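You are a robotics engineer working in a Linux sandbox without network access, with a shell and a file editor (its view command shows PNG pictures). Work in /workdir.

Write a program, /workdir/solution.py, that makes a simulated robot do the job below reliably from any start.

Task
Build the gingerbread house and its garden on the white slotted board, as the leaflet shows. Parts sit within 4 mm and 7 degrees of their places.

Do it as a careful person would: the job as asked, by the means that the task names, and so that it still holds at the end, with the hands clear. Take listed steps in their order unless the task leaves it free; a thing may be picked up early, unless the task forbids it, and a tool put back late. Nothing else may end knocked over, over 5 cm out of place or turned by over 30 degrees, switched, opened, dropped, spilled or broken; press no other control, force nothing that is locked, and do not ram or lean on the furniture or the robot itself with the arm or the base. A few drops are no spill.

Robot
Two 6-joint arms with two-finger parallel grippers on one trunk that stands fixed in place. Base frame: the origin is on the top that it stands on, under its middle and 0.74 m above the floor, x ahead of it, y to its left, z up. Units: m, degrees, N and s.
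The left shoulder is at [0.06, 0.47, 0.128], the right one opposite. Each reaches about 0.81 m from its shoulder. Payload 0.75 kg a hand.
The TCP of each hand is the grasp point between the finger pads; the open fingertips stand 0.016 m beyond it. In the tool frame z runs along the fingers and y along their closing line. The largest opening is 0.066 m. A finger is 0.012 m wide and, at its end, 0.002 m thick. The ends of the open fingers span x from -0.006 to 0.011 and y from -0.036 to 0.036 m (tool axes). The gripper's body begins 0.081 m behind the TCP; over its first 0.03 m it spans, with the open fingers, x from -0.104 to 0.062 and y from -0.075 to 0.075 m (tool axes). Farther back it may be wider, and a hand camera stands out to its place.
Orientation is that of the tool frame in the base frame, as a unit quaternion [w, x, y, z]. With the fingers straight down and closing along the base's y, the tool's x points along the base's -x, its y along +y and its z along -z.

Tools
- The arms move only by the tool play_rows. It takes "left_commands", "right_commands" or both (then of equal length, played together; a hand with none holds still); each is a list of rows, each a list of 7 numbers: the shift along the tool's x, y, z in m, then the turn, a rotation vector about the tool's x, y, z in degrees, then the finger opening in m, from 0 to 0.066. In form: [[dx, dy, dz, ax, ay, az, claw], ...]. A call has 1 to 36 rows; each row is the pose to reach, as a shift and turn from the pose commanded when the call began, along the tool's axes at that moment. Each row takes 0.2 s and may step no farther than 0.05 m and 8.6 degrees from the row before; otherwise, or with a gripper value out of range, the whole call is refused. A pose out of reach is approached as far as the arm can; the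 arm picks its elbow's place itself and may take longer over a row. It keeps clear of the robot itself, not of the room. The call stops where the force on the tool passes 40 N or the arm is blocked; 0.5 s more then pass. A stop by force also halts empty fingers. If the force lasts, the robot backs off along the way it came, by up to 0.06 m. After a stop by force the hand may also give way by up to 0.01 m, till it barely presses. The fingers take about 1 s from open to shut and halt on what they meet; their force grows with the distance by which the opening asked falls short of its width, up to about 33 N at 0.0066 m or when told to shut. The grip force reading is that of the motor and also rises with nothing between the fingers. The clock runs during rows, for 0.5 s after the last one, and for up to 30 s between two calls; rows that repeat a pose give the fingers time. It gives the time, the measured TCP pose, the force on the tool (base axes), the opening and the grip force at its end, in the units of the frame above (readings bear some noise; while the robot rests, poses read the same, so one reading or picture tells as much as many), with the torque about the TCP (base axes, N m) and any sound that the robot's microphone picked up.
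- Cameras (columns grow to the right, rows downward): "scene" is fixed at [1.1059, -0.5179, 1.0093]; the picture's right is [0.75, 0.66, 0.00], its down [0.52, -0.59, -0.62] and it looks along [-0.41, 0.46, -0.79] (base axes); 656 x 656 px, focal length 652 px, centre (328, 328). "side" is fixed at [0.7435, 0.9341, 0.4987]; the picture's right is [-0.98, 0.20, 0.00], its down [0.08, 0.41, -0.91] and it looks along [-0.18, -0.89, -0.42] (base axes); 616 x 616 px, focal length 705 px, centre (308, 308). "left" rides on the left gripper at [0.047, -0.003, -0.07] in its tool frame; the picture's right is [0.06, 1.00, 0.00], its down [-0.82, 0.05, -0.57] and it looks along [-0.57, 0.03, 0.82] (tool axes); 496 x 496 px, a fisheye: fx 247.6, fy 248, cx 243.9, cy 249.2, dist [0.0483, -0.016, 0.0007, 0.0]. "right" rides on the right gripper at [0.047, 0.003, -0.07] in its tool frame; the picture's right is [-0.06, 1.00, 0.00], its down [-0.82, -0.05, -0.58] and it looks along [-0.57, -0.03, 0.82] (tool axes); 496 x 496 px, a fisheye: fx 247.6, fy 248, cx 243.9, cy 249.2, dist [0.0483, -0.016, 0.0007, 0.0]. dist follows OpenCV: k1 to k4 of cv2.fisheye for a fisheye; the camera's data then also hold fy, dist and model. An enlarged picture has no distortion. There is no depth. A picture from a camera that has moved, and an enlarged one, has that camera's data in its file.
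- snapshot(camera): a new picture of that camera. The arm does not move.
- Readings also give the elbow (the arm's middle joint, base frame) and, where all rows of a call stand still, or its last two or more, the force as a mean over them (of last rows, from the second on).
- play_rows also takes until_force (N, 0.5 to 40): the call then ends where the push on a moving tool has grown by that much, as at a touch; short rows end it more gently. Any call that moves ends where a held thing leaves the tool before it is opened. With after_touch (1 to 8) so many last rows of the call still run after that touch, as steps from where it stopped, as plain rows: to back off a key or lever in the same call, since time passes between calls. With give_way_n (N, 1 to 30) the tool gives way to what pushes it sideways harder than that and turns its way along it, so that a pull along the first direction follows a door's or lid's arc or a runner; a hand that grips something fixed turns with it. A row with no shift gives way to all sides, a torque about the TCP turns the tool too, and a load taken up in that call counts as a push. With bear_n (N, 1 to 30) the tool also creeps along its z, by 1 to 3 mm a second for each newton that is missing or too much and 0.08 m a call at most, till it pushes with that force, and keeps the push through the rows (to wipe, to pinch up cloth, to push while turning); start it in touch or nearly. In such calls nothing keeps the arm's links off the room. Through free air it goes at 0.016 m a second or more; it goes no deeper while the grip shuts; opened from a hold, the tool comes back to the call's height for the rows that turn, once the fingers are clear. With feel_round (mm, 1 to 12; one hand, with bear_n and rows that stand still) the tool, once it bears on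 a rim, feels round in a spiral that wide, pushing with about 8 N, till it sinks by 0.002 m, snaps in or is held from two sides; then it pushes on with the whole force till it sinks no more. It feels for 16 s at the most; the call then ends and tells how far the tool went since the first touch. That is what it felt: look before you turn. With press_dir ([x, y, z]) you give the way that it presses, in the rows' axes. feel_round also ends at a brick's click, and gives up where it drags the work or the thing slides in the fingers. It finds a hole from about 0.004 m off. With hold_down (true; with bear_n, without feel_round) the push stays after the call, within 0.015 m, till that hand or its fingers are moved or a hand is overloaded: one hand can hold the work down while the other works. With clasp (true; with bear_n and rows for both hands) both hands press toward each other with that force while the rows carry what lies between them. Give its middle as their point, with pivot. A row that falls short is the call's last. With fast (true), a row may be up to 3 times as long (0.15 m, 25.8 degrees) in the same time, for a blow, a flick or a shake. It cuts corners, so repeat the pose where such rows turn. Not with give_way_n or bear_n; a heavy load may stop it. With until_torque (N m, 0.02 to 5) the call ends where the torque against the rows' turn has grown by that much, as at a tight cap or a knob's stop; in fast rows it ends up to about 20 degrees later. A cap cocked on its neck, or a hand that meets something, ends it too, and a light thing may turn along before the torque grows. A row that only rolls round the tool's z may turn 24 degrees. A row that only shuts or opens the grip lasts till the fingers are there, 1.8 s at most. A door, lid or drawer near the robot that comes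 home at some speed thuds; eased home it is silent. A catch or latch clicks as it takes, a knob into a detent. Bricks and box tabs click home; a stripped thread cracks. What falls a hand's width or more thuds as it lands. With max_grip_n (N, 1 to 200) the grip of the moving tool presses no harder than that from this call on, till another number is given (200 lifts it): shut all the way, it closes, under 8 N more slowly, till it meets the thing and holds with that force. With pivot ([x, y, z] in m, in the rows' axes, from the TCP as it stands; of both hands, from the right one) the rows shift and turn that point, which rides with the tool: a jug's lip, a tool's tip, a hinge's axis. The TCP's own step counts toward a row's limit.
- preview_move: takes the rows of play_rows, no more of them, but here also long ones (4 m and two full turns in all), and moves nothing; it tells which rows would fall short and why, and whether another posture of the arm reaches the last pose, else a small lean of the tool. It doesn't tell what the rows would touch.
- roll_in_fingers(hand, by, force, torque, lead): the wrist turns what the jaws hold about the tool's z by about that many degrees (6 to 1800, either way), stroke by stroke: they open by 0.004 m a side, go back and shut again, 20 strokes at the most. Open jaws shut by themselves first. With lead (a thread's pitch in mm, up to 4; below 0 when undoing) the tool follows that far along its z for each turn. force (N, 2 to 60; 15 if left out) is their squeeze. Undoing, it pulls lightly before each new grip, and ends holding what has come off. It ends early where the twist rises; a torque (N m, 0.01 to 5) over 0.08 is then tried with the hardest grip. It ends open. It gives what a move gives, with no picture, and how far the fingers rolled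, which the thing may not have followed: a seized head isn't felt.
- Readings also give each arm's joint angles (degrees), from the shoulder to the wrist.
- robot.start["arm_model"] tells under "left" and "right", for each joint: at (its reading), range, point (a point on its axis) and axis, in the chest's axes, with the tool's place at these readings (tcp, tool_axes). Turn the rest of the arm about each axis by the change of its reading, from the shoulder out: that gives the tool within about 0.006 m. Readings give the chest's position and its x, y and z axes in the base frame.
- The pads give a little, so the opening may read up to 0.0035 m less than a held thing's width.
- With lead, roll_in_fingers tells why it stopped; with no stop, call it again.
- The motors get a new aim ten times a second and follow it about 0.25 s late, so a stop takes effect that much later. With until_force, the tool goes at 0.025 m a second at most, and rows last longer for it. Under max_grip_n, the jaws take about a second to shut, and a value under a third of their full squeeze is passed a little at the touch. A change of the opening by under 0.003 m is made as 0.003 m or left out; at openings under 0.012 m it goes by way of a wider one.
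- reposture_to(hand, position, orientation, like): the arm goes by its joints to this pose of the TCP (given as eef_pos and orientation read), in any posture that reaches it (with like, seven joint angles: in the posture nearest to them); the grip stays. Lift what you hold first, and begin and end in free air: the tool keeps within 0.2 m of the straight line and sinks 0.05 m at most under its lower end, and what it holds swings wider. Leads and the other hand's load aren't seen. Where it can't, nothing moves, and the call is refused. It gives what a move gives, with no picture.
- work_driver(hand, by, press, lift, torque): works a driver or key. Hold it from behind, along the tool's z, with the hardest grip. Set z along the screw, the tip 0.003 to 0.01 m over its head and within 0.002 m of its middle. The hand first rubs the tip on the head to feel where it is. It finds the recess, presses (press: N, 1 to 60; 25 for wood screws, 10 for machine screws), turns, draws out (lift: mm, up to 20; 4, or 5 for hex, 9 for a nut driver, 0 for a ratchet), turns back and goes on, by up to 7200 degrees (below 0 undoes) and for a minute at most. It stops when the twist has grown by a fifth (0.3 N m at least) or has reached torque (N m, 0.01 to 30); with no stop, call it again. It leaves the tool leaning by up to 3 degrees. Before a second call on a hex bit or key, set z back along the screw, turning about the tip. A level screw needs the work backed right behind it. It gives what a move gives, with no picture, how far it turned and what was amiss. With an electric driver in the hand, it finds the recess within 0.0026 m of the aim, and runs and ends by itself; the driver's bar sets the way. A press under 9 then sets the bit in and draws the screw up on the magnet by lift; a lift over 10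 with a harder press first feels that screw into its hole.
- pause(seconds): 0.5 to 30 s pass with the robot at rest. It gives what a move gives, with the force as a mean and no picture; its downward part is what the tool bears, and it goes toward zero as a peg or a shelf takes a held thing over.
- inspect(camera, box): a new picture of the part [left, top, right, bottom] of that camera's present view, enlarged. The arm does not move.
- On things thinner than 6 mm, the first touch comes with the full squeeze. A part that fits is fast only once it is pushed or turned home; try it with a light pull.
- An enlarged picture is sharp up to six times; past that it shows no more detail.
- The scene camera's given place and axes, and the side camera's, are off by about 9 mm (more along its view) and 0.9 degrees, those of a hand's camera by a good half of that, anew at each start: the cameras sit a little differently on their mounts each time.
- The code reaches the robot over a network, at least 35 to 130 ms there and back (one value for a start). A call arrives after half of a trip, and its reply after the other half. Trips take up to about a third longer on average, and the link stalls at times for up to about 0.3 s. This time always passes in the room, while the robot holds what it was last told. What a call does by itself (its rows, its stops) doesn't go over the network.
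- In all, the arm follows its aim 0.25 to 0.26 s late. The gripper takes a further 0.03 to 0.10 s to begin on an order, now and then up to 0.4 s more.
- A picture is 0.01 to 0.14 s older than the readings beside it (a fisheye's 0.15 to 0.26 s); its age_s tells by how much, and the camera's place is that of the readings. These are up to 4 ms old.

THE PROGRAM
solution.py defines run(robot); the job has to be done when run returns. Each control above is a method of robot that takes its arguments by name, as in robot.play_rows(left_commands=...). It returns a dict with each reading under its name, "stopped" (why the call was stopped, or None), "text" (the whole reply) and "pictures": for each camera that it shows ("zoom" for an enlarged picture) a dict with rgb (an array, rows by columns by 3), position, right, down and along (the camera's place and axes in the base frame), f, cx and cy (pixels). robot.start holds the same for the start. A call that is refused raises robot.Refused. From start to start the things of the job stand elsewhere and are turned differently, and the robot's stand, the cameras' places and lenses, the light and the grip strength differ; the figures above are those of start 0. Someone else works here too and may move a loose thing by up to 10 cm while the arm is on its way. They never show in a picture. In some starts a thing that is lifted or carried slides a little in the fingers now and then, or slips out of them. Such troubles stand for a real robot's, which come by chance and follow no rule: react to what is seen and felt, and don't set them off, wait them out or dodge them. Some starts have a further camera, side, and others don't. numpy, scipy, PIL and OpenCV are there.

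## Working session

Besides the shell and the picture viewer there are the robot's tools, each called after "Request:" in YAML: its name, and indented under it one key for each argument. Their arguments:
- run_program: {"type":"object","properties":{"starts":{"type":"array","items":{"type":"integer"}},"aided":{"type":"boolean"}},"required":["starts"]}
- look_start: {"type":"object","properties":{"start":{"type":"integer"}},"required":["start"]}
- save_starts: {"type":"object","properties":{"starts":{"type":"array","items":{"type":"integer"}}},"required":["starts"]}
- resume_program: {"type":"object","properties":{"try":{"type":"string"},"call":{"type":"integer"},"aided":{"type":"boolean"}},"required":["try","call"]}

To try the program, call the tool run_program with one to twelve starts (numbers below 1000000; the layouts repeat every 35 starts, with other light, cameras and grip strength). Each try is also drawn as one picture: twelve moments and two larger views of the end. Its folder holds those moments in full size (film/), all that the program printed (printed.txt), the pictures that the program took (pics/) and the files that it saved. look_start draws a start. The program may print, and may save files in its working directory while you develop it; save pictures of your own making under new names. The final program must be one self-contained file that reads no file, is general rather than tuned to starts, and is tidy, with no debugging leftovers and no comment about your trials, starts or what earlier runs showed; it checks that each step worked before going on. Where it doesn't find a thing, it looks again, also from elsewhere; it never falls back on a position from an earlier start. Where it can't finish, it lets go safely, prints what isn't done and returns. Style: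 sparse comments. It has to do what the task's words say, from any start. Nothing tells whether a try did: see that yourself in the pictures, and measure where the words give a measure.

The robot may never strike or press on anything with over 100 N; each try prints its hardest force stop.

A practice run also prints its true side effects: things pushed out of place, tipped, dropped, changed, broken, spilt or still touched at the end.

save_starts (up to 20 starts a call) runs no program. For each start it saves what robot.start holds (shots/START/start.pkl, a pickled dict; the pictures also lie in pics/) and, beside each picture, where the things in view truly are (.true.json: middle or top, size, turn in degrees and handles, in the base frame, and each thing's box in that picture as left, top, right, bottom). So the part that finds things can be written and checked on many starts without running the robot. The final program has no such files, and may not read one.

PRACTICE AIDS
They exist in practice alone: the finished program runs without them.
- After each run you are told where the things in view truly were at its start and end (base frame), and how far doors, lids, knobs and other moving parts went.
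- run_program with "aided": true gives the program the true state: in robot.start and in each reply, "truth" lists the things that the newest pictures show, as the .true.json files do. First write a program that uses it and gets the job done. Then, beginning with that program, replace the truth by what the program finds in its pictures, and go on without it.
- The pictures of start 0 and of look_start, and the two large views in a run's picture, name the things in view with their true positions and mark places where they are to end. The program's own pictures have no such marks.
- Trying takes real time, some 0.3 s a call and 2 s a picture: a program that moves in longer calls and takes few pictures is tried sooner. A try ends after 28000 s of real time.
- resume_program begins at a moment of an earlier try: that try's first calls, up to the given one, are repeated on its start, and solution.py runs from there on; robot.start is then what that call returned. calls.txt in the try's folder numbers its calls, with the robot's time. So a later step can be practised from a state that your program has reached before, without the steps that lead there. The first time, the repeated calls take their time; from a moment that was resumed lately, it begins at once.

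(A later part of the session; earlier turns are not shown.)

```bash
cd /workdir && cat src/f_world.py
```

```text
# ---------------------------------------------------------------- the table and what is on it

class World:
    """Keeps track of all things, and moves the arms among them."""

    def __init__(self, robot):
        self.robot, self.things, self.lost, self.table = robot, [], [], Body('table', np.eye(4))
        self.rng, self.setbacks, self.lanes = np.random.default_rng(0), 0, []
        self.arms = {name: Arm(robot, name) for name in ('right', 'left')}
        self.scene = Body('camera', camera_pose(robot.start['pictures']['scene']))
        self.scene.doubt(6, 6, 9, .7, .7, .7)
        self.whole = View(robot.start['pictures']['scene'], self.scene)

    def named(self, *kinds):
        return [b for b in self.things if b.kind in kinds]

    def others(self, *bodies):
        return [b for b in self.things if b not in bodies]

    def whim(self, count):
        """Random costs that lead to other plans after a setback."""
        return self.rng.random(count) * min(self.setbacks, 3)

    def shade(self):
        return [b for arm in self.arms.values() for b in arm.fingers + arm.palm[1:] + arm.links]

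    def overview(self):
        picture = self.robot.snapshot(camera='scene')['pictures']['scene']
        return View(picture, self.scene, [body.frozen() for body in self.shade()])

    def glance(self, arm):
        return arm.view(self.shade())

    def zoom(self, point, size):
        side = self.whole.size.min()
        half = np.clip(size * self.whole.f[0] / norm(point - self.scene.T[:3, 3]), side / 6, side - 2) / 2
        u = np.clip(self.whole.project(point), half + 1, self.whole.size - half - 1)
        corners = [int(v) for v in (*(u - int(half)), *(u + int(half)))]
        picture = self.robot.inspect(camera='scene', box=corners)['pictures']['zoom']
        return View(picture, self.scene, [body.frozen() for body in self.shade()])

    def riders(self, body):
        return [b for b in self.things if body in b.line()]

    def observe(self, views, *subjects):
        """Fits the arms, the bases and the subjects to these pictures, searching more widely if they fit badly."""
        arms = [a for a in self.arms.values() if any(v.camera is a.camera for v in views) or a.held in subjects]
        wide = {a.tool: a.uncertainty() for a in arms}
        wide.update({body: body.cov + spread(.2, .2, .2, .2, .2, .2) for body in subjects if body.kind not in BASES})
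        narrow = {body: body.cov + spread(.3, .3, 0, 0, 0, .06) for body in self.named(*BASES)}
        wide.update({body: narrow[body] for body in subjects if body in narrow})
        if any(v.camera is self.scene for v in views):
            narrow[self.scene] = self.scene.cov + spread(.2, .2, .2, .005, .005, .005)
        shown = [b for b in self.things if b.kind in SHAPES and b.kind != 'leaflet' and (b in subjects or b.parent not in wide or b.parent in self.things)]
        fixed = [b for b in shown if not set(b.line()) & set(subjects)]
        tried = []
        for wider in (1, 5, 20):
            fit = Fit(views, shown, {**narrow, **{b: cov * wider for b, cov in wide.items()}}, self.things)
            fit.search([b for b in fit.free if b not in subjects], fixed)
            for body in subjects:
                fit.search([body], self.riders(body))
                if body.shape.ball:
                    fit.aim(body, .25 * wider ** .3)
            fit.refine()
            shares = [fit.share(*shown)] + [fit.agreement(*self.riders(b)) for b in subjects]
            tried.append((np.mean(shares) - .06 * len(tried), wider, fit))
            fit.undo()
            if min(shares) > .52:
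                break
        _, wider, fit = max(tried, key=lambda t: t[0])
        fit.set(fit.x)
        fit.sound = fit.share(*shown) > .42
        log('  observe', ''.join('h' if v.camera is not self.scene else 's' for v in views), 'share %.2f' % fit.share(*fit.shown), int(fit.seen(*shown)), *['wider', wider, len(tried)] * (len(tried) > 1),  #D
            *['| %s %.2f/%d %s' % (b.kind, fit.agreement(b), fit.seen(b), tw(inv(r) @ b.rel)) for b, r in zip(fit.free, fit.start) if b in subjects or apart(r, b.rel)[0] > 2],  #D
            'rec', record(self, views, fit))  #D
        if not fit.sound:
            fit.undo()
            return fit
        for body, rel in zip(fit.free, fit.start):
            if body in subjects and fit.share(*self.riders(body)) < .3:
                body.rel = rel
            else:
                body.cov = fit.covariance(body)
        for arm in arms:
            arm.error_cov *= wider
            arm.learn(arm.tool.cov)
        return fit

    def tell_sides(self, chimney, views):
        """Turns the chimney's model by a quarter if its notch shows on the other sides."""
        support = []
        for _ in range(2):
            fit = Fit(views, [chimney], {chimney: spread(1, 1, 1, 2, 2, 2)}, self.things, spacing=1.5).refine()
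            fit.undo()
            support.append(fit.count([chimney])[2])
            chimney.rel = chimney.rel @ turn(2, np.pi / 2)
        chimney.rel = chimney.rel @ turn(2, np.pi / 2 if support[1] > support[0] else np.pi)
        log('  sides', support)  #D

    def travel(self, arm, goal, opening=None):
        """Brings the arm to a posture by a free way."""
        opening = arm.opening if opening is None else opening
        way = route(arm, goal, self.others(arm.held), arm.width if arm.held else max(opening, arm.width))
        arm.follow(arm.timed(way, 26. if arm.held else 34.), opening)
        if not arm.in_step and room(arm, arm.q[None], self.others(arm.held), arm.width, 20, arm.held)[0] > 12:
            arm.resync()

    def withdraw(self, arm):
        rest = rad([35 * arm.side, -12, 100, 0, 85, 0])
        if np.abs(arm.q - rest).max() > rad(5):
            self.travel(arm, rest)

    def peer(self, arm, point, earlier=(), distance=300):
        """A picture of this point from the hand, from another side than the earlier pictures."""
        tool = np.array([turn(2, a) @ turn(1, t) @ DOWN for a in rad(np.arange(0, 360, 20)) for t in rad([-35, -20, -5, 10, 25])] * 2)
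        camera = tool @ arm.camera.rel
        sight = camera[:, :3, :3] @ [0, -.4, .917]
        eye = point - sight * np.repeat([distance, 1.25 * distance], len(tool) // 2)[:, None]
        tool[:, :3, 3] = eye - camera[:, :3, 3]
        q = arm.joints(tool)
        cost = strain(q) + .3 * norm(q - arm.q, axis=1) + 3 * (1 + sight[:, 2])
        for view in earlier:
            cost += 8 * np.maximum(unit(eye - point) @ unit(view.camera.T[:3, 3] - point) - .7, 0)
        for i in np.argsort(cost)[:np.isfinite(cost).sum()]:
            if room(arm, q[i:i + 1], self.others(arm.held), 66, 40, arm.held)[0] > 35:
                self.travel(arm, q[i], None if arm.held else 66)
                view = self.glance(arm)
                return [view.freeze()] if self.observe([view]).sound else []
        return []

    def nearest(self, point):
        return min(self.arms.values(), key=lambda arm: norm(arm.base[:2, 3] - point[:2]))

    def locate(self, base, group, views):
        """Looks all over the table for a base and what stands on it, and tells whether it was found."""
        known, best = self.others(*group), (.45, base.T)
        for T, _ in propose(base.kind, views, known, 3):
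            for a in (0, np.pi)[:1 + (base.kind == 'board')]:
                base.T = T @ turn(2, a)
                fit = Fit(views, group, {base: spread(6, 6, 8, 1, 1, 2)}, known + group).search().refine()
                best = max(best, (fit.share(*group), shift(*base.T[:2, 3]) @ turn(2, yaw_of(base.T))), key=lambda b: b[0])
        base.T = best[1]
        base.doubt(8, 8, 0, 0, 0, 2)
        log('base', base.kind, best[0], tw(base.T))  #D
        return best[0] > .45

    def find_base(self, kind, views):
        base = Body(kind, np.eye(4))
        group = [base] + [Body(k, S, base) for k, S in RACK_SEATS.get(kind, ()) if k in TAB]
        if not self.named(kind) and self.locate(base, group, views):
            self.things += group

    def seats(self, base, kind):
        """The free slots or sockets of a rack that take this kind."""
        return [S for k, S in RACK_SEATS[base.kind] if (k == kind or k in LOLLIPOPS and kind in LOLLIPOPS)
                and all(apart(base.T @ S, b.T)[0] > 9 for b in self.things if b.parent is base)]

    def lodge(self, part):
        """Rests the part on the table if it lies about that low, or lets it ride on a base if that alone bears it."""
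        part.attach(None)
        lowest = apply(part.T, part.shape.corners)[:, 2].min()
        for base in self.named(*BASES):
            if np.all(np.abs(apply(inv(base.T), part.centre)[:2]) < base.shape.high[:2] - 5) and lowest > 2.8:
                part.attach(base)
        if part.shape.ball:
            lowest = apply(part.T, part.shape.ball[0])[2] - BALL
        if part.parent is None and lowest < 4:
            part.T = shift(z=-lowest) @ part.T

    def loosen(self, part):
        """Allows for how a part at rest may lean in its slot or have stirred."""
        if part.kind in TAB and part.T[2, 2] > .9:
            part.doubt(.7, .6, .4, 4, .7, .7, frame=part.T @ shift(z=5))
        else:
            middle = part.shape.ball[0] if part.shape.ball else part.shape.centre
            part.doubt(2, 2, .7, 3, 3, 4, frame=shift(*apply(part.T, middle)))

    def find(self, kind, views):
        def judged(T, known):
            part = Body(kind, T)
            self.loosen(part)
            if known:
                Fit(views, [part], {part: part.cov}, self.things + [part]).search().refine()
            for _ in range(2 - known):
                fit = Fit(views, [part], {part: spread(2, 2, 2, 4, 4, 4)}, self.things + [part]).refine()
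            part.cov = fit.covariance(part)
            quality, aloft = colour_match(part, views, self.things), gaps(part.shape, part.T[None], self.things)[0]
            log('   ', kind, fit.share(part), quality, fit.seen(part), part.centre, np.degrees(np.arccos(part.T[2, 2])), aloft, level=2)  #D
            return fit.share(part) + min(quality, .5) - .1 * max(aloft - 4, 0), part

        homes = [base.T @ S for base in self.named(*RACK_SEATS) for S in self.seats(base, kind)]
        merit, part = max([judged(T, True) for T in homes + [b.T for b in self.lost if b.kind == kind]], key=lambda m: m[0])
        if merit < 1.15:
            merit, part = max([(merit, part)] + [judged(T, False) for T, _ in propose(kind, views, self.things)], key=lambda m: m[0])
        log('find', kind, merit, tw(part.T), np.degrees(np.arccos(part.T[2, 2])))  #D
        if merit > .75:
            found = min([b for b in self.lost if b.kind == kind], key=lambda b: norm(b.centre - part.centre))
            found.T, found.cov = part.T, part.cov
            self.regain(found)

    def seek(self, point, tries=4):
        """Looks for the lost parts that were last near a point, from more and more sides."""
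        arm, views = self.nearest(point), []
        for k in range(tries):
            kinds = [b.kind for b in self.lost if norm(b.centre - point) < 250 or tries == 2]
            if not kinds:
                break
            aside = 110 * (k > 1) * np.array([np.cos(2.4 * k), np.sin(2.4 * k), 0])
            views += self.peer(arm, point * [1, 1, 0] + aside, views)
            if k:
                near = views + [self.zoom(point, 430)]
                for kind in kinds:
                    self.find(kind, near)
                log('  seek', [b.kind for b in self.lost], 'rec', record(self, near))  #D
        if views:
            self.withdraw(arm)

    def hunt(self, parts):
        """Seeks these lost parts where they were last, then round each base."""
        for part in list(parts):
            if part in self.lost:
                self.seek(part.centre)
        for base in self.named(*BASES):
            if set(parts) & set(self.lost):
                self.seek(base.centre, 2)

    def lose(self, part):
        if part in self.things:
            part.attach(None)
            self.things.remove(part)
            self.lost.append(part)

    def regain(self, part):
        self.lost.remove(part)
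        self.things.append(part)
        self.lodge(part)

    def audit(self, closer=()):
        """Looks the table over, and takes what is not in its place as lost."""
        views = [self.overview()]
        fit = self.observe(views)
        for base in self.named(*BASES):
            if fit.share(*self.riders(base)) < .55:
                base.doubt(20, 20, 0, 0, 0, 4)
                if self.observe(views, base).share(*self.riders(base)) < .5:
                    self.locate(base, self.riders(base), views)
        views += [*closer] + [self.zoom(b.centre + 15 * UP, 2.7 * b.shape.radius) for b in self.named(*BASES)]
        fit = self.observe(views)
        for part in fit.shown:
            held = any(arm.held is part for arm in self.arms.values())
            if part.kind not in BASES and not held and fit.seen(part) > 15 and fit.agreement(part) < .35:
                rel = part.rel
                self.loosen(part)
                share = self.observe(views, part).share(part)
                log('  audit', part.kind, fit.agreement(part), fit.seen(part), share, colour_match(part, views, self.others(part)))  #D
                if share < .5 or apart(rel, part.rel)[0] > 6:
                    part.rel = rel
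                    if fit.share(part) < .35 and colour_match(part, views, self.others(part)) < .15:
                        self.lose(part)

    def survey(self):
        """Clears the view, and finds the board, the racks, the leaflet and the loose parts."""
        for arm in self.arms.values():
            arm.resync()
            arm.follow(arm.timed([arm.q, np.r_[rad(35 * arm.side), arm.q[1:]]], 34.))
            self.withdraw(arm)
            for waist in (0, 20, 50, None):
                if arm.calibrate():
                    break
                if waist is None:
                    raise Failed('the fingertips are not to be seen')
                self.travel(arm, np.r_[rad(waist * arm.side), arm.q[1:]])
        views, given = [self.overview()], self.scene.T
        for kind in BASES[::-1]:
            self.find_base(kind, views)
        self.observe(views)
        self.find_base('leaflet', views)
        for kind, arm in itertools.product(BASES, self.arms.values()):
            if not self.named(kind):
                self.find_base(kind, [self.overview()] + self.peer(arm, np.array([500, 200 * arm.side, 0]), distance=400))
                self.withdraw(arm)
        if len(self.named(*BASES)) < 3:
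            raise Failed('the board or a rack is not to be found')
        views += [self.zoom(b.centre + 15 * UP, 2.5 * b.shape.radius) for b in self.named(*BASES)]
        self.scene.doubt(2, 2, 2, .1, .1, .1)
        for body in self.named(*BASES):
            body.doubt(2, 2, 0, 0, 0, .5)
        self.observe(views)
        # The pictures leave a shift and turn of everything over the table open; the camera's given pose settles it.
        weights = 1 / np.r_[5, 5, 8, rad([.5, .5, .5])]
        x, y, yaw = -np.linalg.lstsq(adjoint(inv(given))[:, [0, 1, 5]] * weights[:, None], to_twist(inv(given) @ self.scene.T) * weights, rcond=None)[0]
        for body in self.named(*BASES, 'leaflet') + [self.scene]:
            body.T = shift(x, y) @ turn(2, yaw) @ body.T
        self.lost = [Body(kind, self.named('garden rack')[0].T) for kind in LOLLIPOPS]
        self.lost += [Body(kind, self.named('house rack')[0].T @ shift(30)) for kind in ('roof', 'roof', 'chimney')]
        self.hunt(self.lost)
```

```bash
cd /workdir && cat src/g_hands.py
```

```text
# ---------------------------------------------------------------- picking and placing

# How far a part sinks into its place from the first touch.
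SUNK = {'roof': 6, 'ridge': 26, 'chimney': 13, 'pointed tree': 70}


class Hands(World):
    """Picks things up and fits them."""

    def plan(self, arm, part, goals, extra=0., care=1.):
        """The best way to one of these goals: its cost, the tool's pose on the part, the width gripped, and the goal."""
        tools, widths, costs = grasps(part.kind)
        turns, here = symmetries(part.kind), Stance(arm, part.kind, part.T[None], self.things)
        there = Stance(arm, part.kind, goals, self.others(part), SUNK.get(part.kind, 14) + 25, np.isfinite(here.cost.min(1)))
        there.cost += np.repeat(np.broadcast_to(extra, len(goals)), len(turns))
        cost, g, i, j = choose(care * costs + self.whim(len(costs)), here, there)
        return cost, turns[i] @ tools[g], widths[g], there.poses[j] @ inv(turns[i])

    def resting_places(self, arm, part):
        """Poses in which the part would lie still on the table, clear of everything and of the ways of the bases."""
        others = self.others(part) + self.lanes
        grid = np.array([(x, y * arm.side, 10) for x in range(230, 601, 10) for y in range(0, 521, 10)], float)
        free = np.min([b.distance(grid) for b in others], 0)
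        merit = np.minimum(free, 65) - .4 * np.maximum(np.abs(norm((grid - arm.base[:3, 3])[:, :2], axis=1) - 390) - 120, 0)
        merit -= .02 * norm(grid - part.centre, axis=1)
        if part.kind in LOLLIPOPS:
            attitudes = [turn(1, rad(80.3))]
        else:
            attitudes = rests(part.kind)[:3 if part.kind == 'chimney' else 1]
        poses = []
        for _ in range(4):
            spot = grid[merit.argmax()]
            merit[norm(grid - spot, axis=1) < 60] = -np.inf
            for R, yaw in itertools.product(attitudes, range(0, 360, 30)):
                T = at(*spot[:2], 0, yaw) @ R @ shift(*-part.shape.centre)
                poses.append(shift(z=-apply(T, part.shape.corners)[:, 2].min()) @ T)
        poses = np.array(poses)
        return poses[clearance(part.shape, poses, others, 20, table=False) > 16]

    def detour(self, arm, part, goals=None):
        """Plans to put the part down where it can be taken anew, and adds the cost of going on to the goals from there."""
        others, costs, best = self.others(part), grasps(part.kind)[2], (np.inf,)
        stations = [(self.table, self.resting_places(arm, part), .3, 0)] if part.kind not in TAB else []
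        if goals is not None:
            onward = costs + Stance(arm, part.kind, goals, others).by_grasp()
            stations += [(rack, np.array(self.seats(rack, part.kind)), 1, 3) for rack in self.named(*RACK_SEATS)]
        for base, seats, care, toll in stations:
            if len(seats):
                again = Stance(arm, part.kind, base.T @ seats, others, wanted=costs < 6)
                rest = 25 + again.by_pose(costs, len(seats))
                if goals is not None:
                    rest = np.minimum(rest, again.by_pose(onward, len(seats)))
                best = min(best, (*self.plan(arm, part, base.T @ seats, rest + toll, care), base), key=lambda b: b[0])
        return best

    def set_aside(self, arm, part, plan):
        log('ASIDE', part.kind, plan[0], *plan[1:] and (plan[4].kind, apply(plan[3], part.shape.centre), 'tilt', np.degrees(np.arccos(-plan[1][2, 2])), apply(plan[1], PAD)))  #D
        if plan[0] == np.inf:
            raise Interrupted('the %s cannot be set aside' % part.kind)
        _, tool, width, pose, base = plan
        self.pick(arm, part, tool, width)
        (self.lay if base is self.table else self.fit_in)(arm, base, (inv(base.T) @ pose)[None])

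    def fetch(self, arm, part, base, seats):
        """Takes the part so that it can go to one of these seats on the base, after putting it down elsewhere if need be."""
        for toll in (1, 4, 9, np.inf):
            if arm.held is part:
                return
            cost, tool, width, _ = self.plan(arm, part, base.T @ seats)
            detour = self.detour(arm, part, base.T @ seats) if cost > 6 + toll else (np.inf,)
            log('FETCH', part.kind, cost, detour[0], apply(tool, PAD), 'tilt', np.degrees(np.arccos(-tool[2, 2])))  #D
            if detour[0] + toll < cost:
                self.set_aside(arm, part, detour)
            elif cost < np.inf:
                return self.pick(arm, part, tool, width)
            else:
                break
        raise Interrupted('the %s cannot be brought to its place' % part.kind)

    def destination(self, arm, base, seats):
        """The seat, with the part turned one way or another, that suits best as the part sits in the hand."""
        part = arm.held
        seats = (seats[:, None] @ symmetries(part.kind)).reshape(-1, 4, 4)
        T = base.T @ seats @ inv(part.rel)
        q = arm.joints(np.stack([T, T @ shift(z=-18), T @ shift(z=-45), shift(z=SUNK.get(part.kind, 14) + 25) @ T], 1))
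        cost = strain(q, rad(3)).max(1) + 20 * (np.ptp(q[..., 5], axis=1) > 3) + .4 * norm(q[:, 0] - arm.q, axis=1)
        best = np.argsort(cost)[:min(30, np.isfinite(cost).sum())]
        if len(best):
            free = room(arm, q[best, :3].reshape(-1, 6), self.others(part), gape(arm.width), 9).reshape(-1, 3).min(1)
            cost = cost[best] + np.where(free < -2.5, np.inf, ((9 - free) / 3.5) ** 2)
            if cost.min() < np.inf:
                return seats[best[cost.argmin()]]
        raise Awkward('the %s sits badly in the hand' % part.kind)

    def pick(self, arm, part, tool, width):
        back = max(0, tool[:3, 2] @ tool[:3, 3] - (part.shape.corners @ tool[:3, 2]).min()) + 30
        back = next(b for b in (back, .7 * back, 25) if b == 25 or np.isfinite(strain(arm.joints(part.T @ tool @ shift(z=-b - 20)))))
        self.travel(arm, arm.joints(part.T @ tool @ shift(z=-back - 20)), gape(width))
        arm.move(part.T @ tool @ shift(z=-back))
        self.loosen(part)
        expected, fit = part.T, self.observe([self.glance(arm)], part)
        if not fit.sound or fit.share(part) < max(.55 * bool(part.shape.ball) - .08 * self.setbacks, .3):
            raise Missing(part)
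        far, turned = apart(expected @ tool, part.T @ tool)
        if (far > 12 or turned > rad(12)) and room(arm, arm.joints(part.T @ tool)[None], self.things, gape(width), 3)[0] < 0:
            raise Interrupted('the %s has moved' % part.kind)
        arm.move(part.T @ tool @ shift(z=-14), part.T @ tool)
        arm.grip(0)
        log('  gripped', arm.width, arm.reply[arm.name + '_grasp_force'], tw(inv(part.T @ tool) @ arm.tool.T))  #D
        if not .8 * width - 2.5 < arm.width < width + 4:
            arm.grip(gape(width))
            arm.move(arm.tool.T @ shift(z=-back))
            raise Missing(part)
        error = to_twist(shift(*-PAD) @ inv(arm.tool.T) @ part.T @ tool @ shift(*PAD))
        part.parent, part.rel = arm.tool, about(PAD, from_twist(error * [1, 0, 1, 0, 1, 0])) @ inv(tool)
        arm.held, part.cov = part, np.zeros((6, 6))
        arm.carry(shift(z=36) @ part.T)

    def measure(self, arm):
        """Finds how the held part sits in the hand."""
        part = arm.held
        part.doubt(*(1.5, .2, 1.5, 3, 5, 3) if part.shape.ball else (2, .2, 2.5, .7, 3, .7), frame=arm.tool.T @ shift(*PAD))
        fit = self.observe([self.glance(arm), self.zoom(part.centre, 170)], part)
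        if part.kind == 'chimney' and fit.sound:
            self.tell_sides(part, fit.views)
        return fit

    def display(self, arm):
        """Lifts and turns the held part so that the fixed camera sees it well."""
        part, choices = arm.held, [(0, raised(arm, arm.q, 70))]
        poses = [shift(z=z) @ about(part.centre, turn(2, rad(a))) @ arm.tool.T for z in (70, 110) for a in range(-90, 91, 30)]
        for q in arm.joints(np.array(poses)):
            if np.isfinite(strain(q)) and room(arm, q[None], self.others(part), arm.width, 12, part)[0] > 10:
                arm.tool.T = arm.poses(q)[2]
                facing = abs(part.T[:3, 1] @ unit(self.scene.T[:3, 3] - part.centre)) if part.kind in TAB else 1
                shown = len(self.whole.edges(part, self.things + arm.fingers + arm.palm, .5))
                choices.append((shown * (min(facing, .4) + .2) / (4 + strain(q) + norm(q - arm.q)), q))
        arm.locate(arm.q)
        self.travel(arm, max(choices, key=lambda c: c[0])[1])

    def hover(self, arm, pose):
        """Brings the held part to a pose and measures there how it sits in the hand; tells if that is as expected."""
        part = arm.held
        above = arm.joints(shift(z=22) @ pose() @ inv(part.rel))
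        if apart(part.T, pose())[0] > 45 or apart(part.T, pose())[1] > rad(25):
            self.travel(arm, above if np.isfinite(strain(above)) else raised(arm, arm.joints(pose() @ inv(part.rel)), 22))
        arm.carry(pose())
        expected, fit = part.rel, self.measure(arm)
        far, turned = apart(expected, part.rel)
        confirmed = fit.seen(part, views=fit.views[1:]) > 40 and fit.share(part, views=fit.views[1:]) > .4
        if fit.sound and fit.share(part) > .3 and (confirmed or far < 3.5):
            return far < 7 and turned < rad(9)
        log('  display', far, fit.seen(part, views=fit.views[1:]), fit.share(part, views=fit.views[1:]))  #D
        part.rel = expected
        self.display(arm)
        fit = self.measure(arm)
        if not fit.sound or fit.share(part) < .3:
            raise Awkward('the %s is not to be made out in the hand' % part.kind)
        return False

    def release(self, arm, parent):
        part = arm.held
        arm.relax()
        part.attach(parent)
        arm.held = None
        arm.grip(gape(arm.width))
        arm.move(arm.tool.T @ shift(z=-18), arm.tool.T @ shift(z=-45))
        part.doubt(2, 2, 2, 2, 2, 2)
        fit = self.observe([self.glance(arm), self.zoom(part.centre, 200)], part)
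        if fit.sound and fit.seen(part) > 20 and fit.share(part) < .25:
            raise Missing(part)

    def lay(self, arm, base, seats):
        """Sets the held part down on the table or on top of a base."""
        def pose(height):
            return shift(z=height) @ base.T @ seat

        part = arm.held
        for _ in range(3):
            seat = self.destination(arm, base, seats)
            if self.hover(arm, lambda: pose(14)):
                break
        else:
            raise Awkward('the %s does not stay still in the hand' % part.kind)
        arm.carry(pose(3), pace=5)
        arm.carry(pose(-2), pace=3, touching=True)
        self.release(arm, None)
        self.lodge(part)

    def slot_in(self, arm, base, seat, attempt):
        """Lowers one corner of the tab, slides it across until it drops into the slot, then brings the rest in."""
        part, half, depth = arm.held, TAB[arm.held.kind], base.shape.high[2] - seat[2, 3]
        lean, wide = min(rad(9), 3.5 / half), min(attempt, 2)

        def pose(inset, aside, height, k=1.):
            corner = shift(end * (half - inset), side * aside, depth + height)
            return base.T @ seat @ corner @ turn(1, end * lean * k) @ shift(-end * half)

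        def corner():
            return apply(inv(base.T @ seat) @ part.T, (end * half, 0, 0)) - (end * half, 0, depth)

        ways, outward = [], np.sign(((base.T @ seat)[:3, 3] - arm.base[:3, 3]) @ (base.T @ seat)[:3, :3])
        for end, side in itertools.product((1, -1), repeat=2):
            q = arm.joints(np.array([pose(3, 10, 14), pose(3, 5, -5), pose(3, -5, -5)]) @ inv(part.rel))
            free = room(arm, q[:1], self.others(part), arm.width, 8, part)[0]
            cost = strain(q).max() + ((8 - free) / 3) ** 2 - .2 * end * outward[0] + .1 * side * outward[1]
            ways.append((cost, end, side))
        ways = [way for way in sorted(ways) if way[0] <= min(ways)[0] + 4]
        _, end, side = ways[attempt % len(ways)]
        if not self.hover(arm, lambda: pose(3, 10, 14)):
            return False
        arm.carry(pose(3 + wide, 2.5 + wide, 7), pose(3 + wide, 2.5 + wide, 2.5), pace=5)
        log('  above', corner(), end, side)  #D
        sweep = [pose(3 + wide, 2.5 + wide, -4), pose(3 + wide, -4 - wide, -5)] + [pose(3, 5 + wide, -7)] * (attempt > 0)
        arm.carry(*sweep, pose(3, 0, -7.5), pose(-3, 0, -10), pace=1.6, touching=True)
        log('  swept', corner(), arm.reply[arm.name + '_wrist_force'])  #D
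        if corner()[2] < -4.5:
            aside = corner()[1] * side
            arm.carry(pose(-2, aside, -depth, 0), pose(0, aside, -depth - 7, 0), pace=4, touching=True)
            log('  pressed', corner(), arm.reply[arm.name + '_wrist_force'])  #D
            if corner()[2] < 3.5 - depth:
                return True
        arm.relax()
        arm.carry(shift(z=12 - corner()[2]) @ part.T)
        return False

    def sink_in(self, arm, base, seat, attempt):
        """Lowers the part straight into a place whose chamfers guide it, trying a little aside if it catches."""
        part = arm.held
        sunk = SUNK.get(part.kind, BOARD_TOP - FLOOR) if base.kind == 'board' else 17

        def pose(height, x=0., y=0.):
            return base.T @ seat @ shift(x, y, height)

        def place():
            return (inv(base.T @ seat) @ part.T)[:3, 3]

        if not self.hover(arm, lambda: pose(sunk + (20 if part.shape.ball else 12))):
            return False
        for tap, aside in enumerate((0, .9, 1.3), 3 * attempt):
            aim = aside * np.array([np.cos(2.4 * tap), np.sin(2.4 * tap)])
            for _ in range(3):
                arm.carry(pose(sunk + 8, *aim), pose(sunk + 3, *aim), pace=4)
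                log('  above', aim, place(), tw(inv(base.T @ seat) @ part.T)[3:])  #D
                if norm(place()[:2] - aim) < 1.2:
                    break
            arm.carry(pose(sunk - 6, *aim), pace=2.5, touching=True)
            log('  touched', place(), arm.reply[arm.name + '_wrist_force'])  #D
            if place()[2] < sunk - 3.5:
                x, y, _ = place()
                arm.carry(pose(-4, x / 2, y / 2), pace=5, touching=True)
                log('  pressed', place(), arm.reply[arm.name + '_wrist_force'])  #D
                if 2 < place()[2] < sunk - 6:
                    arm.carry(*[pose(-7, 3 * np.cos(a), 3 * np.sin(a)) for a in np.arange(0, 9, .9)], pose(-7), pace=3, touching=True)
                    log('  wiggled', place(), arm.reply[arm.name + '_wrist_force'])  #D
                if place()[2] < 3:
                    return True
                break
        arm.relax()
        arm.carry(shift(z=sunk + 10 - place()[2]) @ part.T)
        return False

    def roof_on(self, arm, base, seat, attempt):
        """Lays the roof on the gables a little too high, and slides it down to their lugs."""
        part, uphill, along = arm.held, np.sign(seat[2, 1]), 0.

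        def pose(up, height):
            return base.T @ seat @ shift(along, uphill * up, height)

        if not self.hover(arm, lambda: pose(5, 20)):
            return False
        for _ in range(3):
            arm.carry(pose(3.5, 9), pose(3.5, 4), pace=5)
            log('  above', tw(inv(base.T @ seat) @ part.T), uphill)  #D
            arm.carry(pose(3.5, -1.5), pose(-1.5, -2), pace=2, touching=True)
            log('  laid', tw(inv(base.T @ seat) @ part.T), arm.reply[arm.name + '_wrist_force'])  #D
            off = (inv(base.T @ seat) @ part.T)[:3, 3]
            if abs(off[0]) < 1.3 + .2 * attempt and norm(off) < 4.5:
                return True
            along -= .6 * off[0]
            arm.carry(part.T @ shift(0, uphill * 3, 6), pace=5)
        return False

    def fit_in(self, arm, base, seats):
        """Puts the held part into one of these seats, lets go, and returns that seat."""
        part = arm.held
        slotted = part.kind in TAB and (part.kind not in SUNK or base.kind != 'board')
        way = self.slot_in if slotted else self.roof_on if part.kind == 'roof' else self.sink_in
        for attempt in range(6):
            seat = self.destination(arm, base, seats)
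            if way(arm, base, seat, attempt):
                self.release(arm, base)
                log('RESULT', part.kind, tw(inv(seat) @ part.rel), attempt)  #D
                return seat
        raise Awkward('the %s does not go in' % part.kind)
```

```bash
cd /workdir && cat src/h_push.py src/i_job.py src/z_debug.txt x3.py build.py
```

```text
# ---------------------------------------------------------------- sliding the board and the racks

def slid(base, contacts, strokes, steps=10):
    """The poses that a base goes through while each of these points on it is pushed along its stroke."""
    reach = .55 * np.sqrt(4 * np.prod(base.shape.high[:2]))
    centre, yaw, poses = np.tile(base.T[:2, 3], (len(contacts), 1)), np.full(len(contacts), yaw_of(base.T)), []
    for k in range(steps):
        r, d = contacts + strokes * (k + .5) / steps - centre - strokes / steps / 2, strokes / steps
        v = (reach ** 2 * d + r * np.sum(r * d, 1)[:, None]) / (reach ** 2 + np.sum(r * r, 1))[:, None]
        centre, yaw = centre + v, yaw + (r[:, 0] * v[:, 1] - r[:, 1] * v[:, 0]) / reach ** 2
        poses.append(turn(2, yaw))
        poses[-1][:, :2, 3] = centre
    return np.stack(poses, 1)


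def miss(poses, goal):
    turned = wrap(np.arctan2(poses[..., 1, 0], poses[..., 0, 0]) - yaw_of(goal))
    return np.hypot(norm(poses[..., :2, 3] - goal[:2, 3], axis=-1), 150 * turned)


@functools.lru_cache(None)
def nudges(top):
    """Poses of the shut hand that touch a side face of this height, which stands at x = 0 facing -x, and their costs."""
    tips = np.vstack([finger.edges[:, :3] for finger in FINGERS])
    tools, costs = [], []
    for forward, aside, roll in itertools.product((-15, 0, 15, 30, 45), (-35, -18, 0, 18, 35), (0, 90, 180, 270)):
        T = turn(0, rad(aside)) @ turn(1, rad(-forward)) @ turn(2, rad(roll)) @ DOWN
        T = shift(z=top / 2 - 1 - apply(T, tips)[:, 2].min()) @ T
        low = apply(T, tips)
        tools.append(shift(-low[low[:, 2] < top, 0].max(), -apply(T, PAD)[1]) @ T)
        costs.append(((forward - 15) / 30) ** 2 + (aside / 30) ** 2)
    return np.array(tools), np.array(costs)


class Pusher(Hands):
    """Slides the bases over the table with a fingertip."""

    def strokes(self, base, goal):
        """Straight pushes that bring the base near the goal, best first: cost, contact frame on the base, stroke."""
        half, rows = base.shape.high, []
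        far = norm(goal[:2, 3] - base.T[:2, 3])
        for k, along, slant, length in itertools.product(range(4), np.linspace(-.7, .7, 15), range(-27, 28, 3), (.85, 1, 1.15)):
            frame = turn(2, k * np.pi / 2) @ shift(-half[k % 2], along * half[1 - k % 2])
            stroke = (base.T @ frame @ turn(2, rad(slant)))[:2, 0] * max(far, 15) * length
            if stroke @ (goal[:2, 3] - base.T[:2, 3]) > 0:
                rows.append((abs(slant) / 10, frame, stroke))
        costs, frames, strokes = map(np.array, zip(*rows))
        poses = slid(base, (base.T @ frames)[:, :2, 3], strokes)
        costs = costs + miss(poses[:, -1], goal)
        fixed, chosen = self.named('leaflet', *[k for k in BASES if k != base.kind]), []

        def gap(T):
            return min(clearance(base.shape, T, fixed, 8, table=False))

        need = min(gap(base.T[None]) - 3, 4)
        for i in np.argsort(costs)[:600]:
            if costs[i] < miss(base.T, goal) - 3 and all(norm(frames[i, :2, 3] - c[1][:2, 3]) > 5 for c in chosen) and gap(poses[i]) > need:
                chosen.append((costs[i], frames[i], strokes[i]))
                if len(chosen) == 9:
                    break
        return chosen

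    def plan_push(self, base, goal):
        tools, costs = nudges(base.shape.high[2])
        riders = self.riders(base)
        bases = [b for b in self.named(*BASES) if b is not base]
        best = (np.inf,)
        for cost, frame, stroke in self.strokes(base, goal):
            for arm in self.arms.values():
                T = base.T @ frame @ shift(-2) @ tools
                ways = [T @ shift(z=-55)] + [shift(*stroke * k) @ T for k in (0, .35, .7, 1)] + [shift(*stroke, 45) @ T]
                q = arm.joints(np.stack(ways, 1))
                total = cost / 5 + costs + self.whim(len(costs)) + strain(q).max(1) + 20 * (np.ptp(q[..., 5], axis=1) > 3)
                order = np.argsort(total)[:40]
                order = order[total[order] < best[0]]
                if not len(order):
                    continue
                near = room(arm, q[order, :2].reshape(-1, 6), [b for b in riders if b is not base], 0, 12, table=False).reshape(-1, 2).min(1)
                rest = room(arm, q[order].reshape(-1, 6), self.others(*riders, *bases), 0, 12, table=False).reshape(-1, 6).min(1)
                squeeze = room(arm, q[order, :2].reshape(-1, 6), bases, 0, 12, table=False).reshape(-1, 2).min(1)
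                free = np.minimum(near, rest)
                total = total[order] + np.where((free < 3) | (squeeze < -2.5), np.inf, ((12 - free) / 5) ** 2 + ((12 - squeeze) / 5) ** 2)
                if total.min() < best[0]:
                    i = total.argmin()
                    best = total[i], arm, frame, tools[order[i]], stroke, max(1 + squeeze[i] / 2, 2)
        return best

    def push(self, base, arm, frame, tool, stroke, standoff):
        for other in self.arms.values():
            if other is not arm:
                self.withdraw(other)

        def start(gap):
            return base.T @ frame @ shift(-gap) @ tool

        self.travel(arm, arm.joints(start(standoff) @ shift(z=-55)), 0)
        for gap in standoff + np.array([0, 4, -2]):
            arm.move(start(gap) @ shift(z=-35))
            if not self.observe([self.glance(arm)]).sound:
                raise Interrupted('the %s is not to be seen' % base.kind)
            T = start(gap)
            arm.move(T @ shift(z=-20), T @ shift(z=-15), pace=7)
            arm.move(T, pace=5, touching=True)
            log('  at edge', gap, arm.tool.T[:3, 3] - T[:3, 3], arm.reply[arm.name + '_wrist_force'])  #D
            if apply(arm.tool.T, PAD)[2] < apply(T, PAD)[2] + 4:
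                break
        else:
            arm.move(T @ shift(z=-35))
            raise Interrupted('the fingertip does not get down beside the %s' % base.kind)
        T, way = start(0), np.r_[unit(stroke), 0]
        try:
            arm.move(T, pace=4, touching=True, force=4 * way)
            arm.move(shift(*stroke) @ T, pace=9, touching=True, force=8 * way)
            log('  pushed', stroke, arm.tool.T[:3, 3] - T[:3, 3], arm.reply[arm.name + '_wrist_force'])  #D
        finally:
            gone = (apply(arm.tool.T, PAD) - apply(T, PAD))[:2]
            base.T = slid(base, (base.T @ frame)[None, :2, 3], gone[None])[0, -1]
            base.doubt(5, 5, 0, 0, 0, 2.5)
            arm.relax()
            T = shift(*-4 * way) @ arm.tool.T
            arm.move(T, shift(z=20) @ T, shift(z=45) @ T @ shift(z=-10))
            for _ in range(2):
                fit = self.observe([self.glance(arm), self.overview()], base)
                if fit.sound and fit.share(*self.riders(base)) > .55:
                    break
                base.doubt(20, 20, 0, 0, 0, 8)

    def in_the_way(self, base, goal):
        """The loose parts that the base would run into, and those that may stir when it moves."""
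        way = np.array([blend(base.T, goal, k) for k in np.linspace(0, 1, 16)])
        ahead, unsteady = [], []
        for part in self.things:
            if part.parent is None and part.kind not in BASES + ('leaflet',):
                free = clearance(base.shape, way, [part], 30, table=False)
                if free.min() < min(14, free[0] - 4) or free.min() < 4 and not part.shape.ball:
                    ahead.append(part)
                elif free.min() < 4:
                    unsteady.append(part)
            elif part.parent is base and part.kind in LOLLIPOPS and part.T[2, 2] < .9:
                unsteady.append(part)
        return ahead, unsteady

    def stow(self, part):
        """Puts a part on its rack, or else on the table, where it is out of the way and can be taken anew."""
        garden = [kind for kind, _ in STEPS].index(part.kind) in GARDEN
        rack = self.named('garden rack' if garden else 'house rack')[0]
        arm = next((a for a in self.arms.values() if a.held is part), self.arms['left' if garden else 'right'])
        self.withdraw(self.arms['right' if arm.side > 0 else 'left'])
        if part.kind in TAB:
            seats = np.array(self.seats(rack, part.kind))
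            if not len(seats):
                raise Interrupted('there is no room for the %s on its rack' % part.kind)
            self.fetch(arm, part, rack, seats)
            return self.fit_in(arm, rack, seats)
        if not garden:
            seats = np.array([at(x, y, RACK_TOP, a) for x in range(20, 121, 10) for y in range(-120, 121, 10) for a in range(0, 180, 30)])
            free = clearance(part.shape, rack.T @ seats, self.others(part, rack), 25, table=False)
            overhang = (np.abs(apply(seats, part.shape.corners)[..., :2]) - rack.shape.high[:2]).max((1, 2))
            merit = np.where(free > 5, free - .3 * np.maximum(overhang, 0), -np.inf)
            seats = seats[np.argsort(-merit)[:min(120, np.isfinite(merit).sum()):3]]
            if len(seats) and (arm.held or self.plan(arm, part, rack.T @ seats)[0] < 15):
                self.fetch(arm, part, rack, seats)
                return self.lay(arm, rack, seats)
        if arm.held:
            return self.lay(arm, self.table, self.resting_places(arm, part))
        self.set_aside(arm, part, self.detour(arm, part))

    def slide(self, base, goal, within):
        """Clears the way and pushes the base to the goal."""
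        for _ in range(7):
            if miss(base.T, goal) < within:
                return
            far = norm(goal[:2, 3] - base.T[:2, 3])
            ahead, unsteady = self.in_the_way(base, goal)
            for part in dict.fromkeys([arm.held for arm in self.arms.values() if arm.held] + ahead):
                self.stow(part)
            for count in range(int(far / 220) + 1, int(far / 60) + 2):
                cost, *push = self.plan_push(base, blend(base.T, goal, 1 / count))
                if cost < 12:
                    break
            log('PUSH', base.kind, tw(base.T), 'to', tw(goal), cost, push and (push[0].name, push[1][:2, 3], tw(push[2] @ DOWN)[3:], push[3]))  #D
            if cost == np.inf:
                return
            self.push(base, *push)
            for part in unsteady:
                self.lose(part)
            self.hunt(unsteady)


# ---------------------------------------------------------------- the job

class Job(Pusher):
    """Goes through the leaflet's steps. Neither arm reaches the whole board, so the board is slid to each in turn."""

    def __init__(self, robot):
        super().__init__(robot)
        self.built, self.home, self.benches = {}, {}, {}

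    def persist(self, action, *args):
        """Carries an action out; after a trouble it takes stock and tries again."""
        trouble = None
        for self.setbacks in range(7):
            try:
                if trouble:
                    self.recover(trouble)
                return action(*args)
            except Interrupted as error:
                trouble = error
                troubled(self, action, trouble)  #D
        raise Failed(trouble)

    def recover(self, trouble):
        if isinstance(trouble, Missing):
            self.lose(trouble.args[0])
        for arm in self.arms.values():
            if arm.held:
                arm.grip(0)
                if arm.width < 3:
                    self.lose(arm.held)
                    arm.held = None
            self.withdraw(arm)
        self.take_stock()
        for arm in self.arms.values():
            if arm.held and isinstance(trouble, Awkward):
                self.stow(arm.held)

    def take_stock(self, closer=()):
        """Finds what has moved, and strikes off the steps whose parts turn up away from their places."""
        self.audit(closer)
        self.hunt(self.lost)
        board = self.named('board')[0]
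        for i, part in list(self.built.items()):
            far, turned = astray(part, board.T @ STEPS[i][1])
            if part in self.things and (far > 7 or turned > rad(15)):
                log('UNBUILT', part.kind, far, np.degrees(turned))  #D
                del self.built[i]
                continue
            if part in self.lost:
                self.regain(part)
            part.parent, part.rel = board, STEPS[i][1]

    def bench(self, arm, steps):
        """The nearest place for the board at which this arm can do these steps."""
        board, leaflet = self.named('board')[0], self.named('leaflet')
        x0, y0 = board.T[:2, 3]
        best = (np.inf, None)
        for y in arm.side * np.arange(110, 251, 20):
            xs = np.arange(max(425, x0 - .45 * abs(y - y0)), 560, 5)
            for x in xs:
                T = shift(x, y) @ turn(2, yaw_of(board.T))
                way = np.array([blend(board.T, T, k) for k in np.linspace(.3, 1, 8)])
                if clearance(board.shape, way, leaflet, 20, table=False).min() > 12:
                    break
            things, worst = [Body('board', T)] + leaflet + [Body(k, T @ S) for k, S in STEPS], 0
            for i in steps:
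                kind, S = STEPS[i]
                costs = grasps(kind)[2]
                stance = Stance(arm, kind, (T @ S)[None], things[:i + 1 + len(leaflet)], SUNK.get(kind, 14) + 25, costs < 4)
                worst = max(worst, choose(costs, stance)[0])
                if worst == np.inf:
                    break
            best = min(best, (min(worst, 99) - abs(y) / 1000, T), key=lambda b: b[0])
            if worst < 4.2:
                break
        log('bench', arm.name, best[0], tw(best[1]))  #D
        return best[1]

    def berth(self, arm, rack):
        """Where the rack leaves room for the board at this arm's bench."""
        edge = (apply(self.benches[arm], SHAPES['board'].corners)[:, 1] * arm.side).max()
        dy = arm.side * max(edge + 28 + rack.shape.high[1] - arm.side * rack.T[1, 3], 0)
        x = np.clip(465, rack.T[0, 3] - .4 * abs(dy), rack.T[0, 3] + .2 * abs(dy))
        return at(x, rack.T[1, 3] + dy, 0, np.degrees(yaw_of(rack.T)) * .3)

    def step(self, arm, i):
        board, (kind, seat) = self.named('board')[0], STEPS[i]
        if miss(board.T, self.benches[arm]) > 35:
            self.slide(board, self.benches[arm], 20)
        self.withdraw(self.arms['left' if arm.side < 0 else 'right'])
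        if arm.held and arm.held.kind != kind:
            self.stow(arm.held)
        parts = [p for p in self.named(kind) if p not in self.built.values()]
        if not parts:
            raise Interrupted('no %s is to be found' % kind)
        goals = (board.T @ seat)[None]
        part = arm.held or min(parts, key=lambda p: (p.parent is not board, parts[1:] and self.plan(arm, p, goals)[0]))
        self.fetch(arm, part, board, seat[None])
        seat = self.fit_in(arm, board, seat[None])
        far, turned = astray(part, board.T @ seat)
        if far > (3 if kind == 'roof' else 6) or turned > rad(6 if kind == 'roof' else 12):
            raise Interrupted('the %s is not in its place' % kind)
        part.rel, self.built[i] = seat, part
        checkpoint(self, 'step%d' % i)  #D

    def inspect(self, arm):
        """Looks at the work from two sides and from the fixed camera."""
        board, views = self.named('board')[0], []
        for _ in range(2):
            views += self.peer(arm, apply(board.T, (0, -25, 40)), views)
        self.withdraw(arm)
        self.take_stock(views)

    def build(self, arm, steps):
        self.persist(self.slide, self.named('board')[0], self.benches[arm], 15)
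        if steps is GARDEN:
            self.lanes = []
        checkpoint(self, 'bench_' + arm.name)  #D
        for _ in range(3):
            for i in steps:
                if i not in self.built:
                    self.persist(self.step, arm, i)
            self.persist(self.inspect, arm)
            if all(i in self.built for i in steps):
                return
        raise Failed('parts do not stay in their places')

    def work(self):
        right, left = self.arms['right'], self.arms['left']
        if not self.things:  #D
            self.survey()  #I
            self.home = {b: b.T for b in self.named(*BASES)}  #I
            checkpoint(self, 'survey')  #D
        board, house, garden = [self.named(k)[0] for k in BASES]
        if not self.built:  #D
            self.benches = {right: self.bench(right, BUILDING), left: self.bench(left, GARDEN)}  #I
            berths = {garden: self.berth(left, garden), house: self.berth(right, house)}  #I
            ways = [(rack, rack.T, T) for rack, T in berths.items()] + [(board, T, self.benches[right]) for T in (board.T, self.benches[left])]  #I
            self.lanes = [Body(base.kind, blend(start, end, k)) for base, start, end in ways for k in (0, .25, .5, .75, 1)]  #I
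            for rack, T in berths.items():  #I
                self.persist(self.slide, rack, T, 22)  #I
        if 9 not in self.built and self.lanes:  #D
            self.build(right, BUILDING)  #I
        self.build(left, GARDEN)
        checkpoint(self, 'built')  #D
        for base in (board, house, garden):
            self.persist(self.slide, base, self.home[base], 25)
        for arm in self.arms.values():
            self.persist(self.withdraw, arm)
        log('DONE', [round(float(miss(b.T, self.home[b]))) for b in self.home])  #D


import pickle, time as _time, traceback, sys
np.set_printoptions(precision=2, suppress=True, linewidth=250)
_LOG = {'f': None, 'n': 0, 't0': _time.time(), 'robot': None, 'save': True}


def tw(T):
    v = to_twist(T)
    return np.r_[v[:3], np.degrees(v[3:])].round(1)


def log(*a, level=1):
    if _LOG['f'] is None:
        _LOG['f'] = open('log.txt', 'w', buffering=1)
    print('%4d' % (_time.time() - _LOG['t0']), '#' * (level - 1), *['%.2f' % x if isinstance(x, float) else x for x in a], file=_LOG['f'])


def draw(view, bodies, blockers=None, k=2, crop=None, col=(255, 0, 255), im=None, sp=3):
    if im is None:
        im = cv2.resize(view.rgb[..., ::-1].astype(np.uint8), None, fx=k, fy=k, interpolation=cv2.INTER_CUBIC)
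    for b in bodies:
        r = view.edges(b, bodies if blockers is None else blockers, sp / k * 2)
        for u, o in zip(view.project(apply(b.T, r[:, :3])), r[:, 10]):
            cv2.circle(im, tuple(np.round(((u + .5) * k - .5) * 16).astype(int)), 14, col if o else (255, 255, 0), -1, cv2.LINE_AA, 4)
    if crop is not None:
        im = im[crop[1] * k:crop[3] * k, crop[0] * k:crop[2] * k]
    return im


def record(world, views, fit=None):
    """Saves the state of the world with these views."""
    if not _LOG['save']:
        return
    _LOG['n'] += 1
    arms = {n: (a.tool.T, a.width, a.q, a.error.copy()) for n, a in world.arms.items()}
    V = [dict(jpg=cv2.imencode('.png', v.rgb[..., ::-1].astype(np.uint8))[1], f=v.f, c=v.c, dist=v.dist, T=v.camera.T, shade=[(b.T, (FINGERS + PALM + LINKS).index(b.shape), b.margin) for b in v.shade]) for v in views]
    pickle.dump(dict(views=V, things=[(b.kind, b.T) for b in world.things], parents=[world.things.index(b.parent) if b.parent in world.things else -1 for b in world.things], arms=arms), open('rec%03d.pkl' % _LOG['n'], 'wb'))
    return _LOG['n']


class Counter:
    """Counts the calls, as calls.txt does."""

    def __init__(self, robot, n=0):
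        self.robot, self.start, self.Refused, self.n = robot, robot.start, robot.Refused, n

    def __getattr__(self, name):
        def call(**k):
            self.n += 1
            return getattr(self.robot, name)(**k)
        return call


class _P(pickle.Pickler):
    def persistent_id(self, o):
        if isinstance(o, Counter): return ('robot', 0)
        if isinstance(o, Shape): return ('shape', (list(SHAPES.values()) + FINGERS + PALM + LINKS).index(o))
        if isinstance(o, type) and o.__name__ in ('Body', 'Arm', 'View'): return ('class', o.__name__)


def checkpoint(job, name):
    if not _LOG['save']:
        return
    log('CHECKPOINT', name, 'call', job.robot.n, 'cpu %d' % _time.process_time(), 'robot t', max(a.reply.get('t', 0) for a in job.arms.values()))
    job.whole.maps = {}
    state = dict(job.__dict__); whole = state.pop('whole')
    state['lens'] = dict(f=whole.f[0], cx=whole.c[0] + .5, cy=whole.c[1] + .5, size=whole.size)
    replies = {a: a.reply for a in job.arms.values()}
    for a in replies: a.reply = {k: v for k, v in a.reply.items() if k != 'pictures'}
    _P(open('cp_%s.pkl' % name, 'wb')).dump((job.robot.n, state))


class Abort(Exception):
    pass


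def troubled(job, action, trouble):
    log('TROUBLE', action.__name__, repr(trouble)[:300], getattr(trouble.args[0], 'kind', ''), 'call', job.robot.n, 'at', [f.name for f in traceback.extract_tb(trouble.__traceback__)][1:])
    checkpoint(job, 'trouble%d' % job.robot.n)
    _LOG['troubles'] = _LOG.get('troubles', 0) + 1
    if _LOG['troubles'] >= _LOG.get('limit', 99) or job.setbacks >= _LOG.get('row', 99) or _time.time() - _LOG['t0'] > _LOG.get('budget', 1e9):
        raise Abort()


def restore(robot, path):
    class U(pickle.Unpickler):
        def persistent_load(self, i):
            return robot if i[0] == 'robot' else globals()[i[1]] if i[0] == 'class' else (list(SHAPES.values()) + FINGERS + PALM + LINKS)[i[1]]
    robot.n, state = U(open(path, 'rb')).load()
    job = Job.__new__(Job); lens = state.pop('lens'); job.__dict__.update(state)
    job.whole = View(dict(rgb=np.zeros((*lens['size'][::-1], 3)), **lens), job.scene)
    return job
RESUME = None
_LOG.update(limit=8, row=3, budget=6000)


def run(robot):
    try:
        robot = Counter(robot)
        job = restore(robot, RESUME) if RESUME else Job(robot)
        job.work()
    except Exception:
        log(traceback.format_exc()); print(traceback.format_exc()[-200:])
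"""build.py [final | tail.py]: writes solution.py"""
import glob,sys,re
src=''.join(open(f).read() for f in sorted(glob.glob('/workdir/src/[a-y]_*.py')))
if sys.argv[1:]==['final']:
    src=''.join(l[4:-5]+'\n' if l.endswith('  #I\n') else l for l in src.splitlines(True) if not l.rstrip().endswith('#D'))
else:
    src+=open('/workdir/src/z_debug.txt').read()
    for f in sys.argv[1:]: src+='\n\n'+open(f).read()
compile(src,'solution.py','exec')
open('/workdir/solution.py','w').write(src)
print(len(src.splitlines()),'lines')
```

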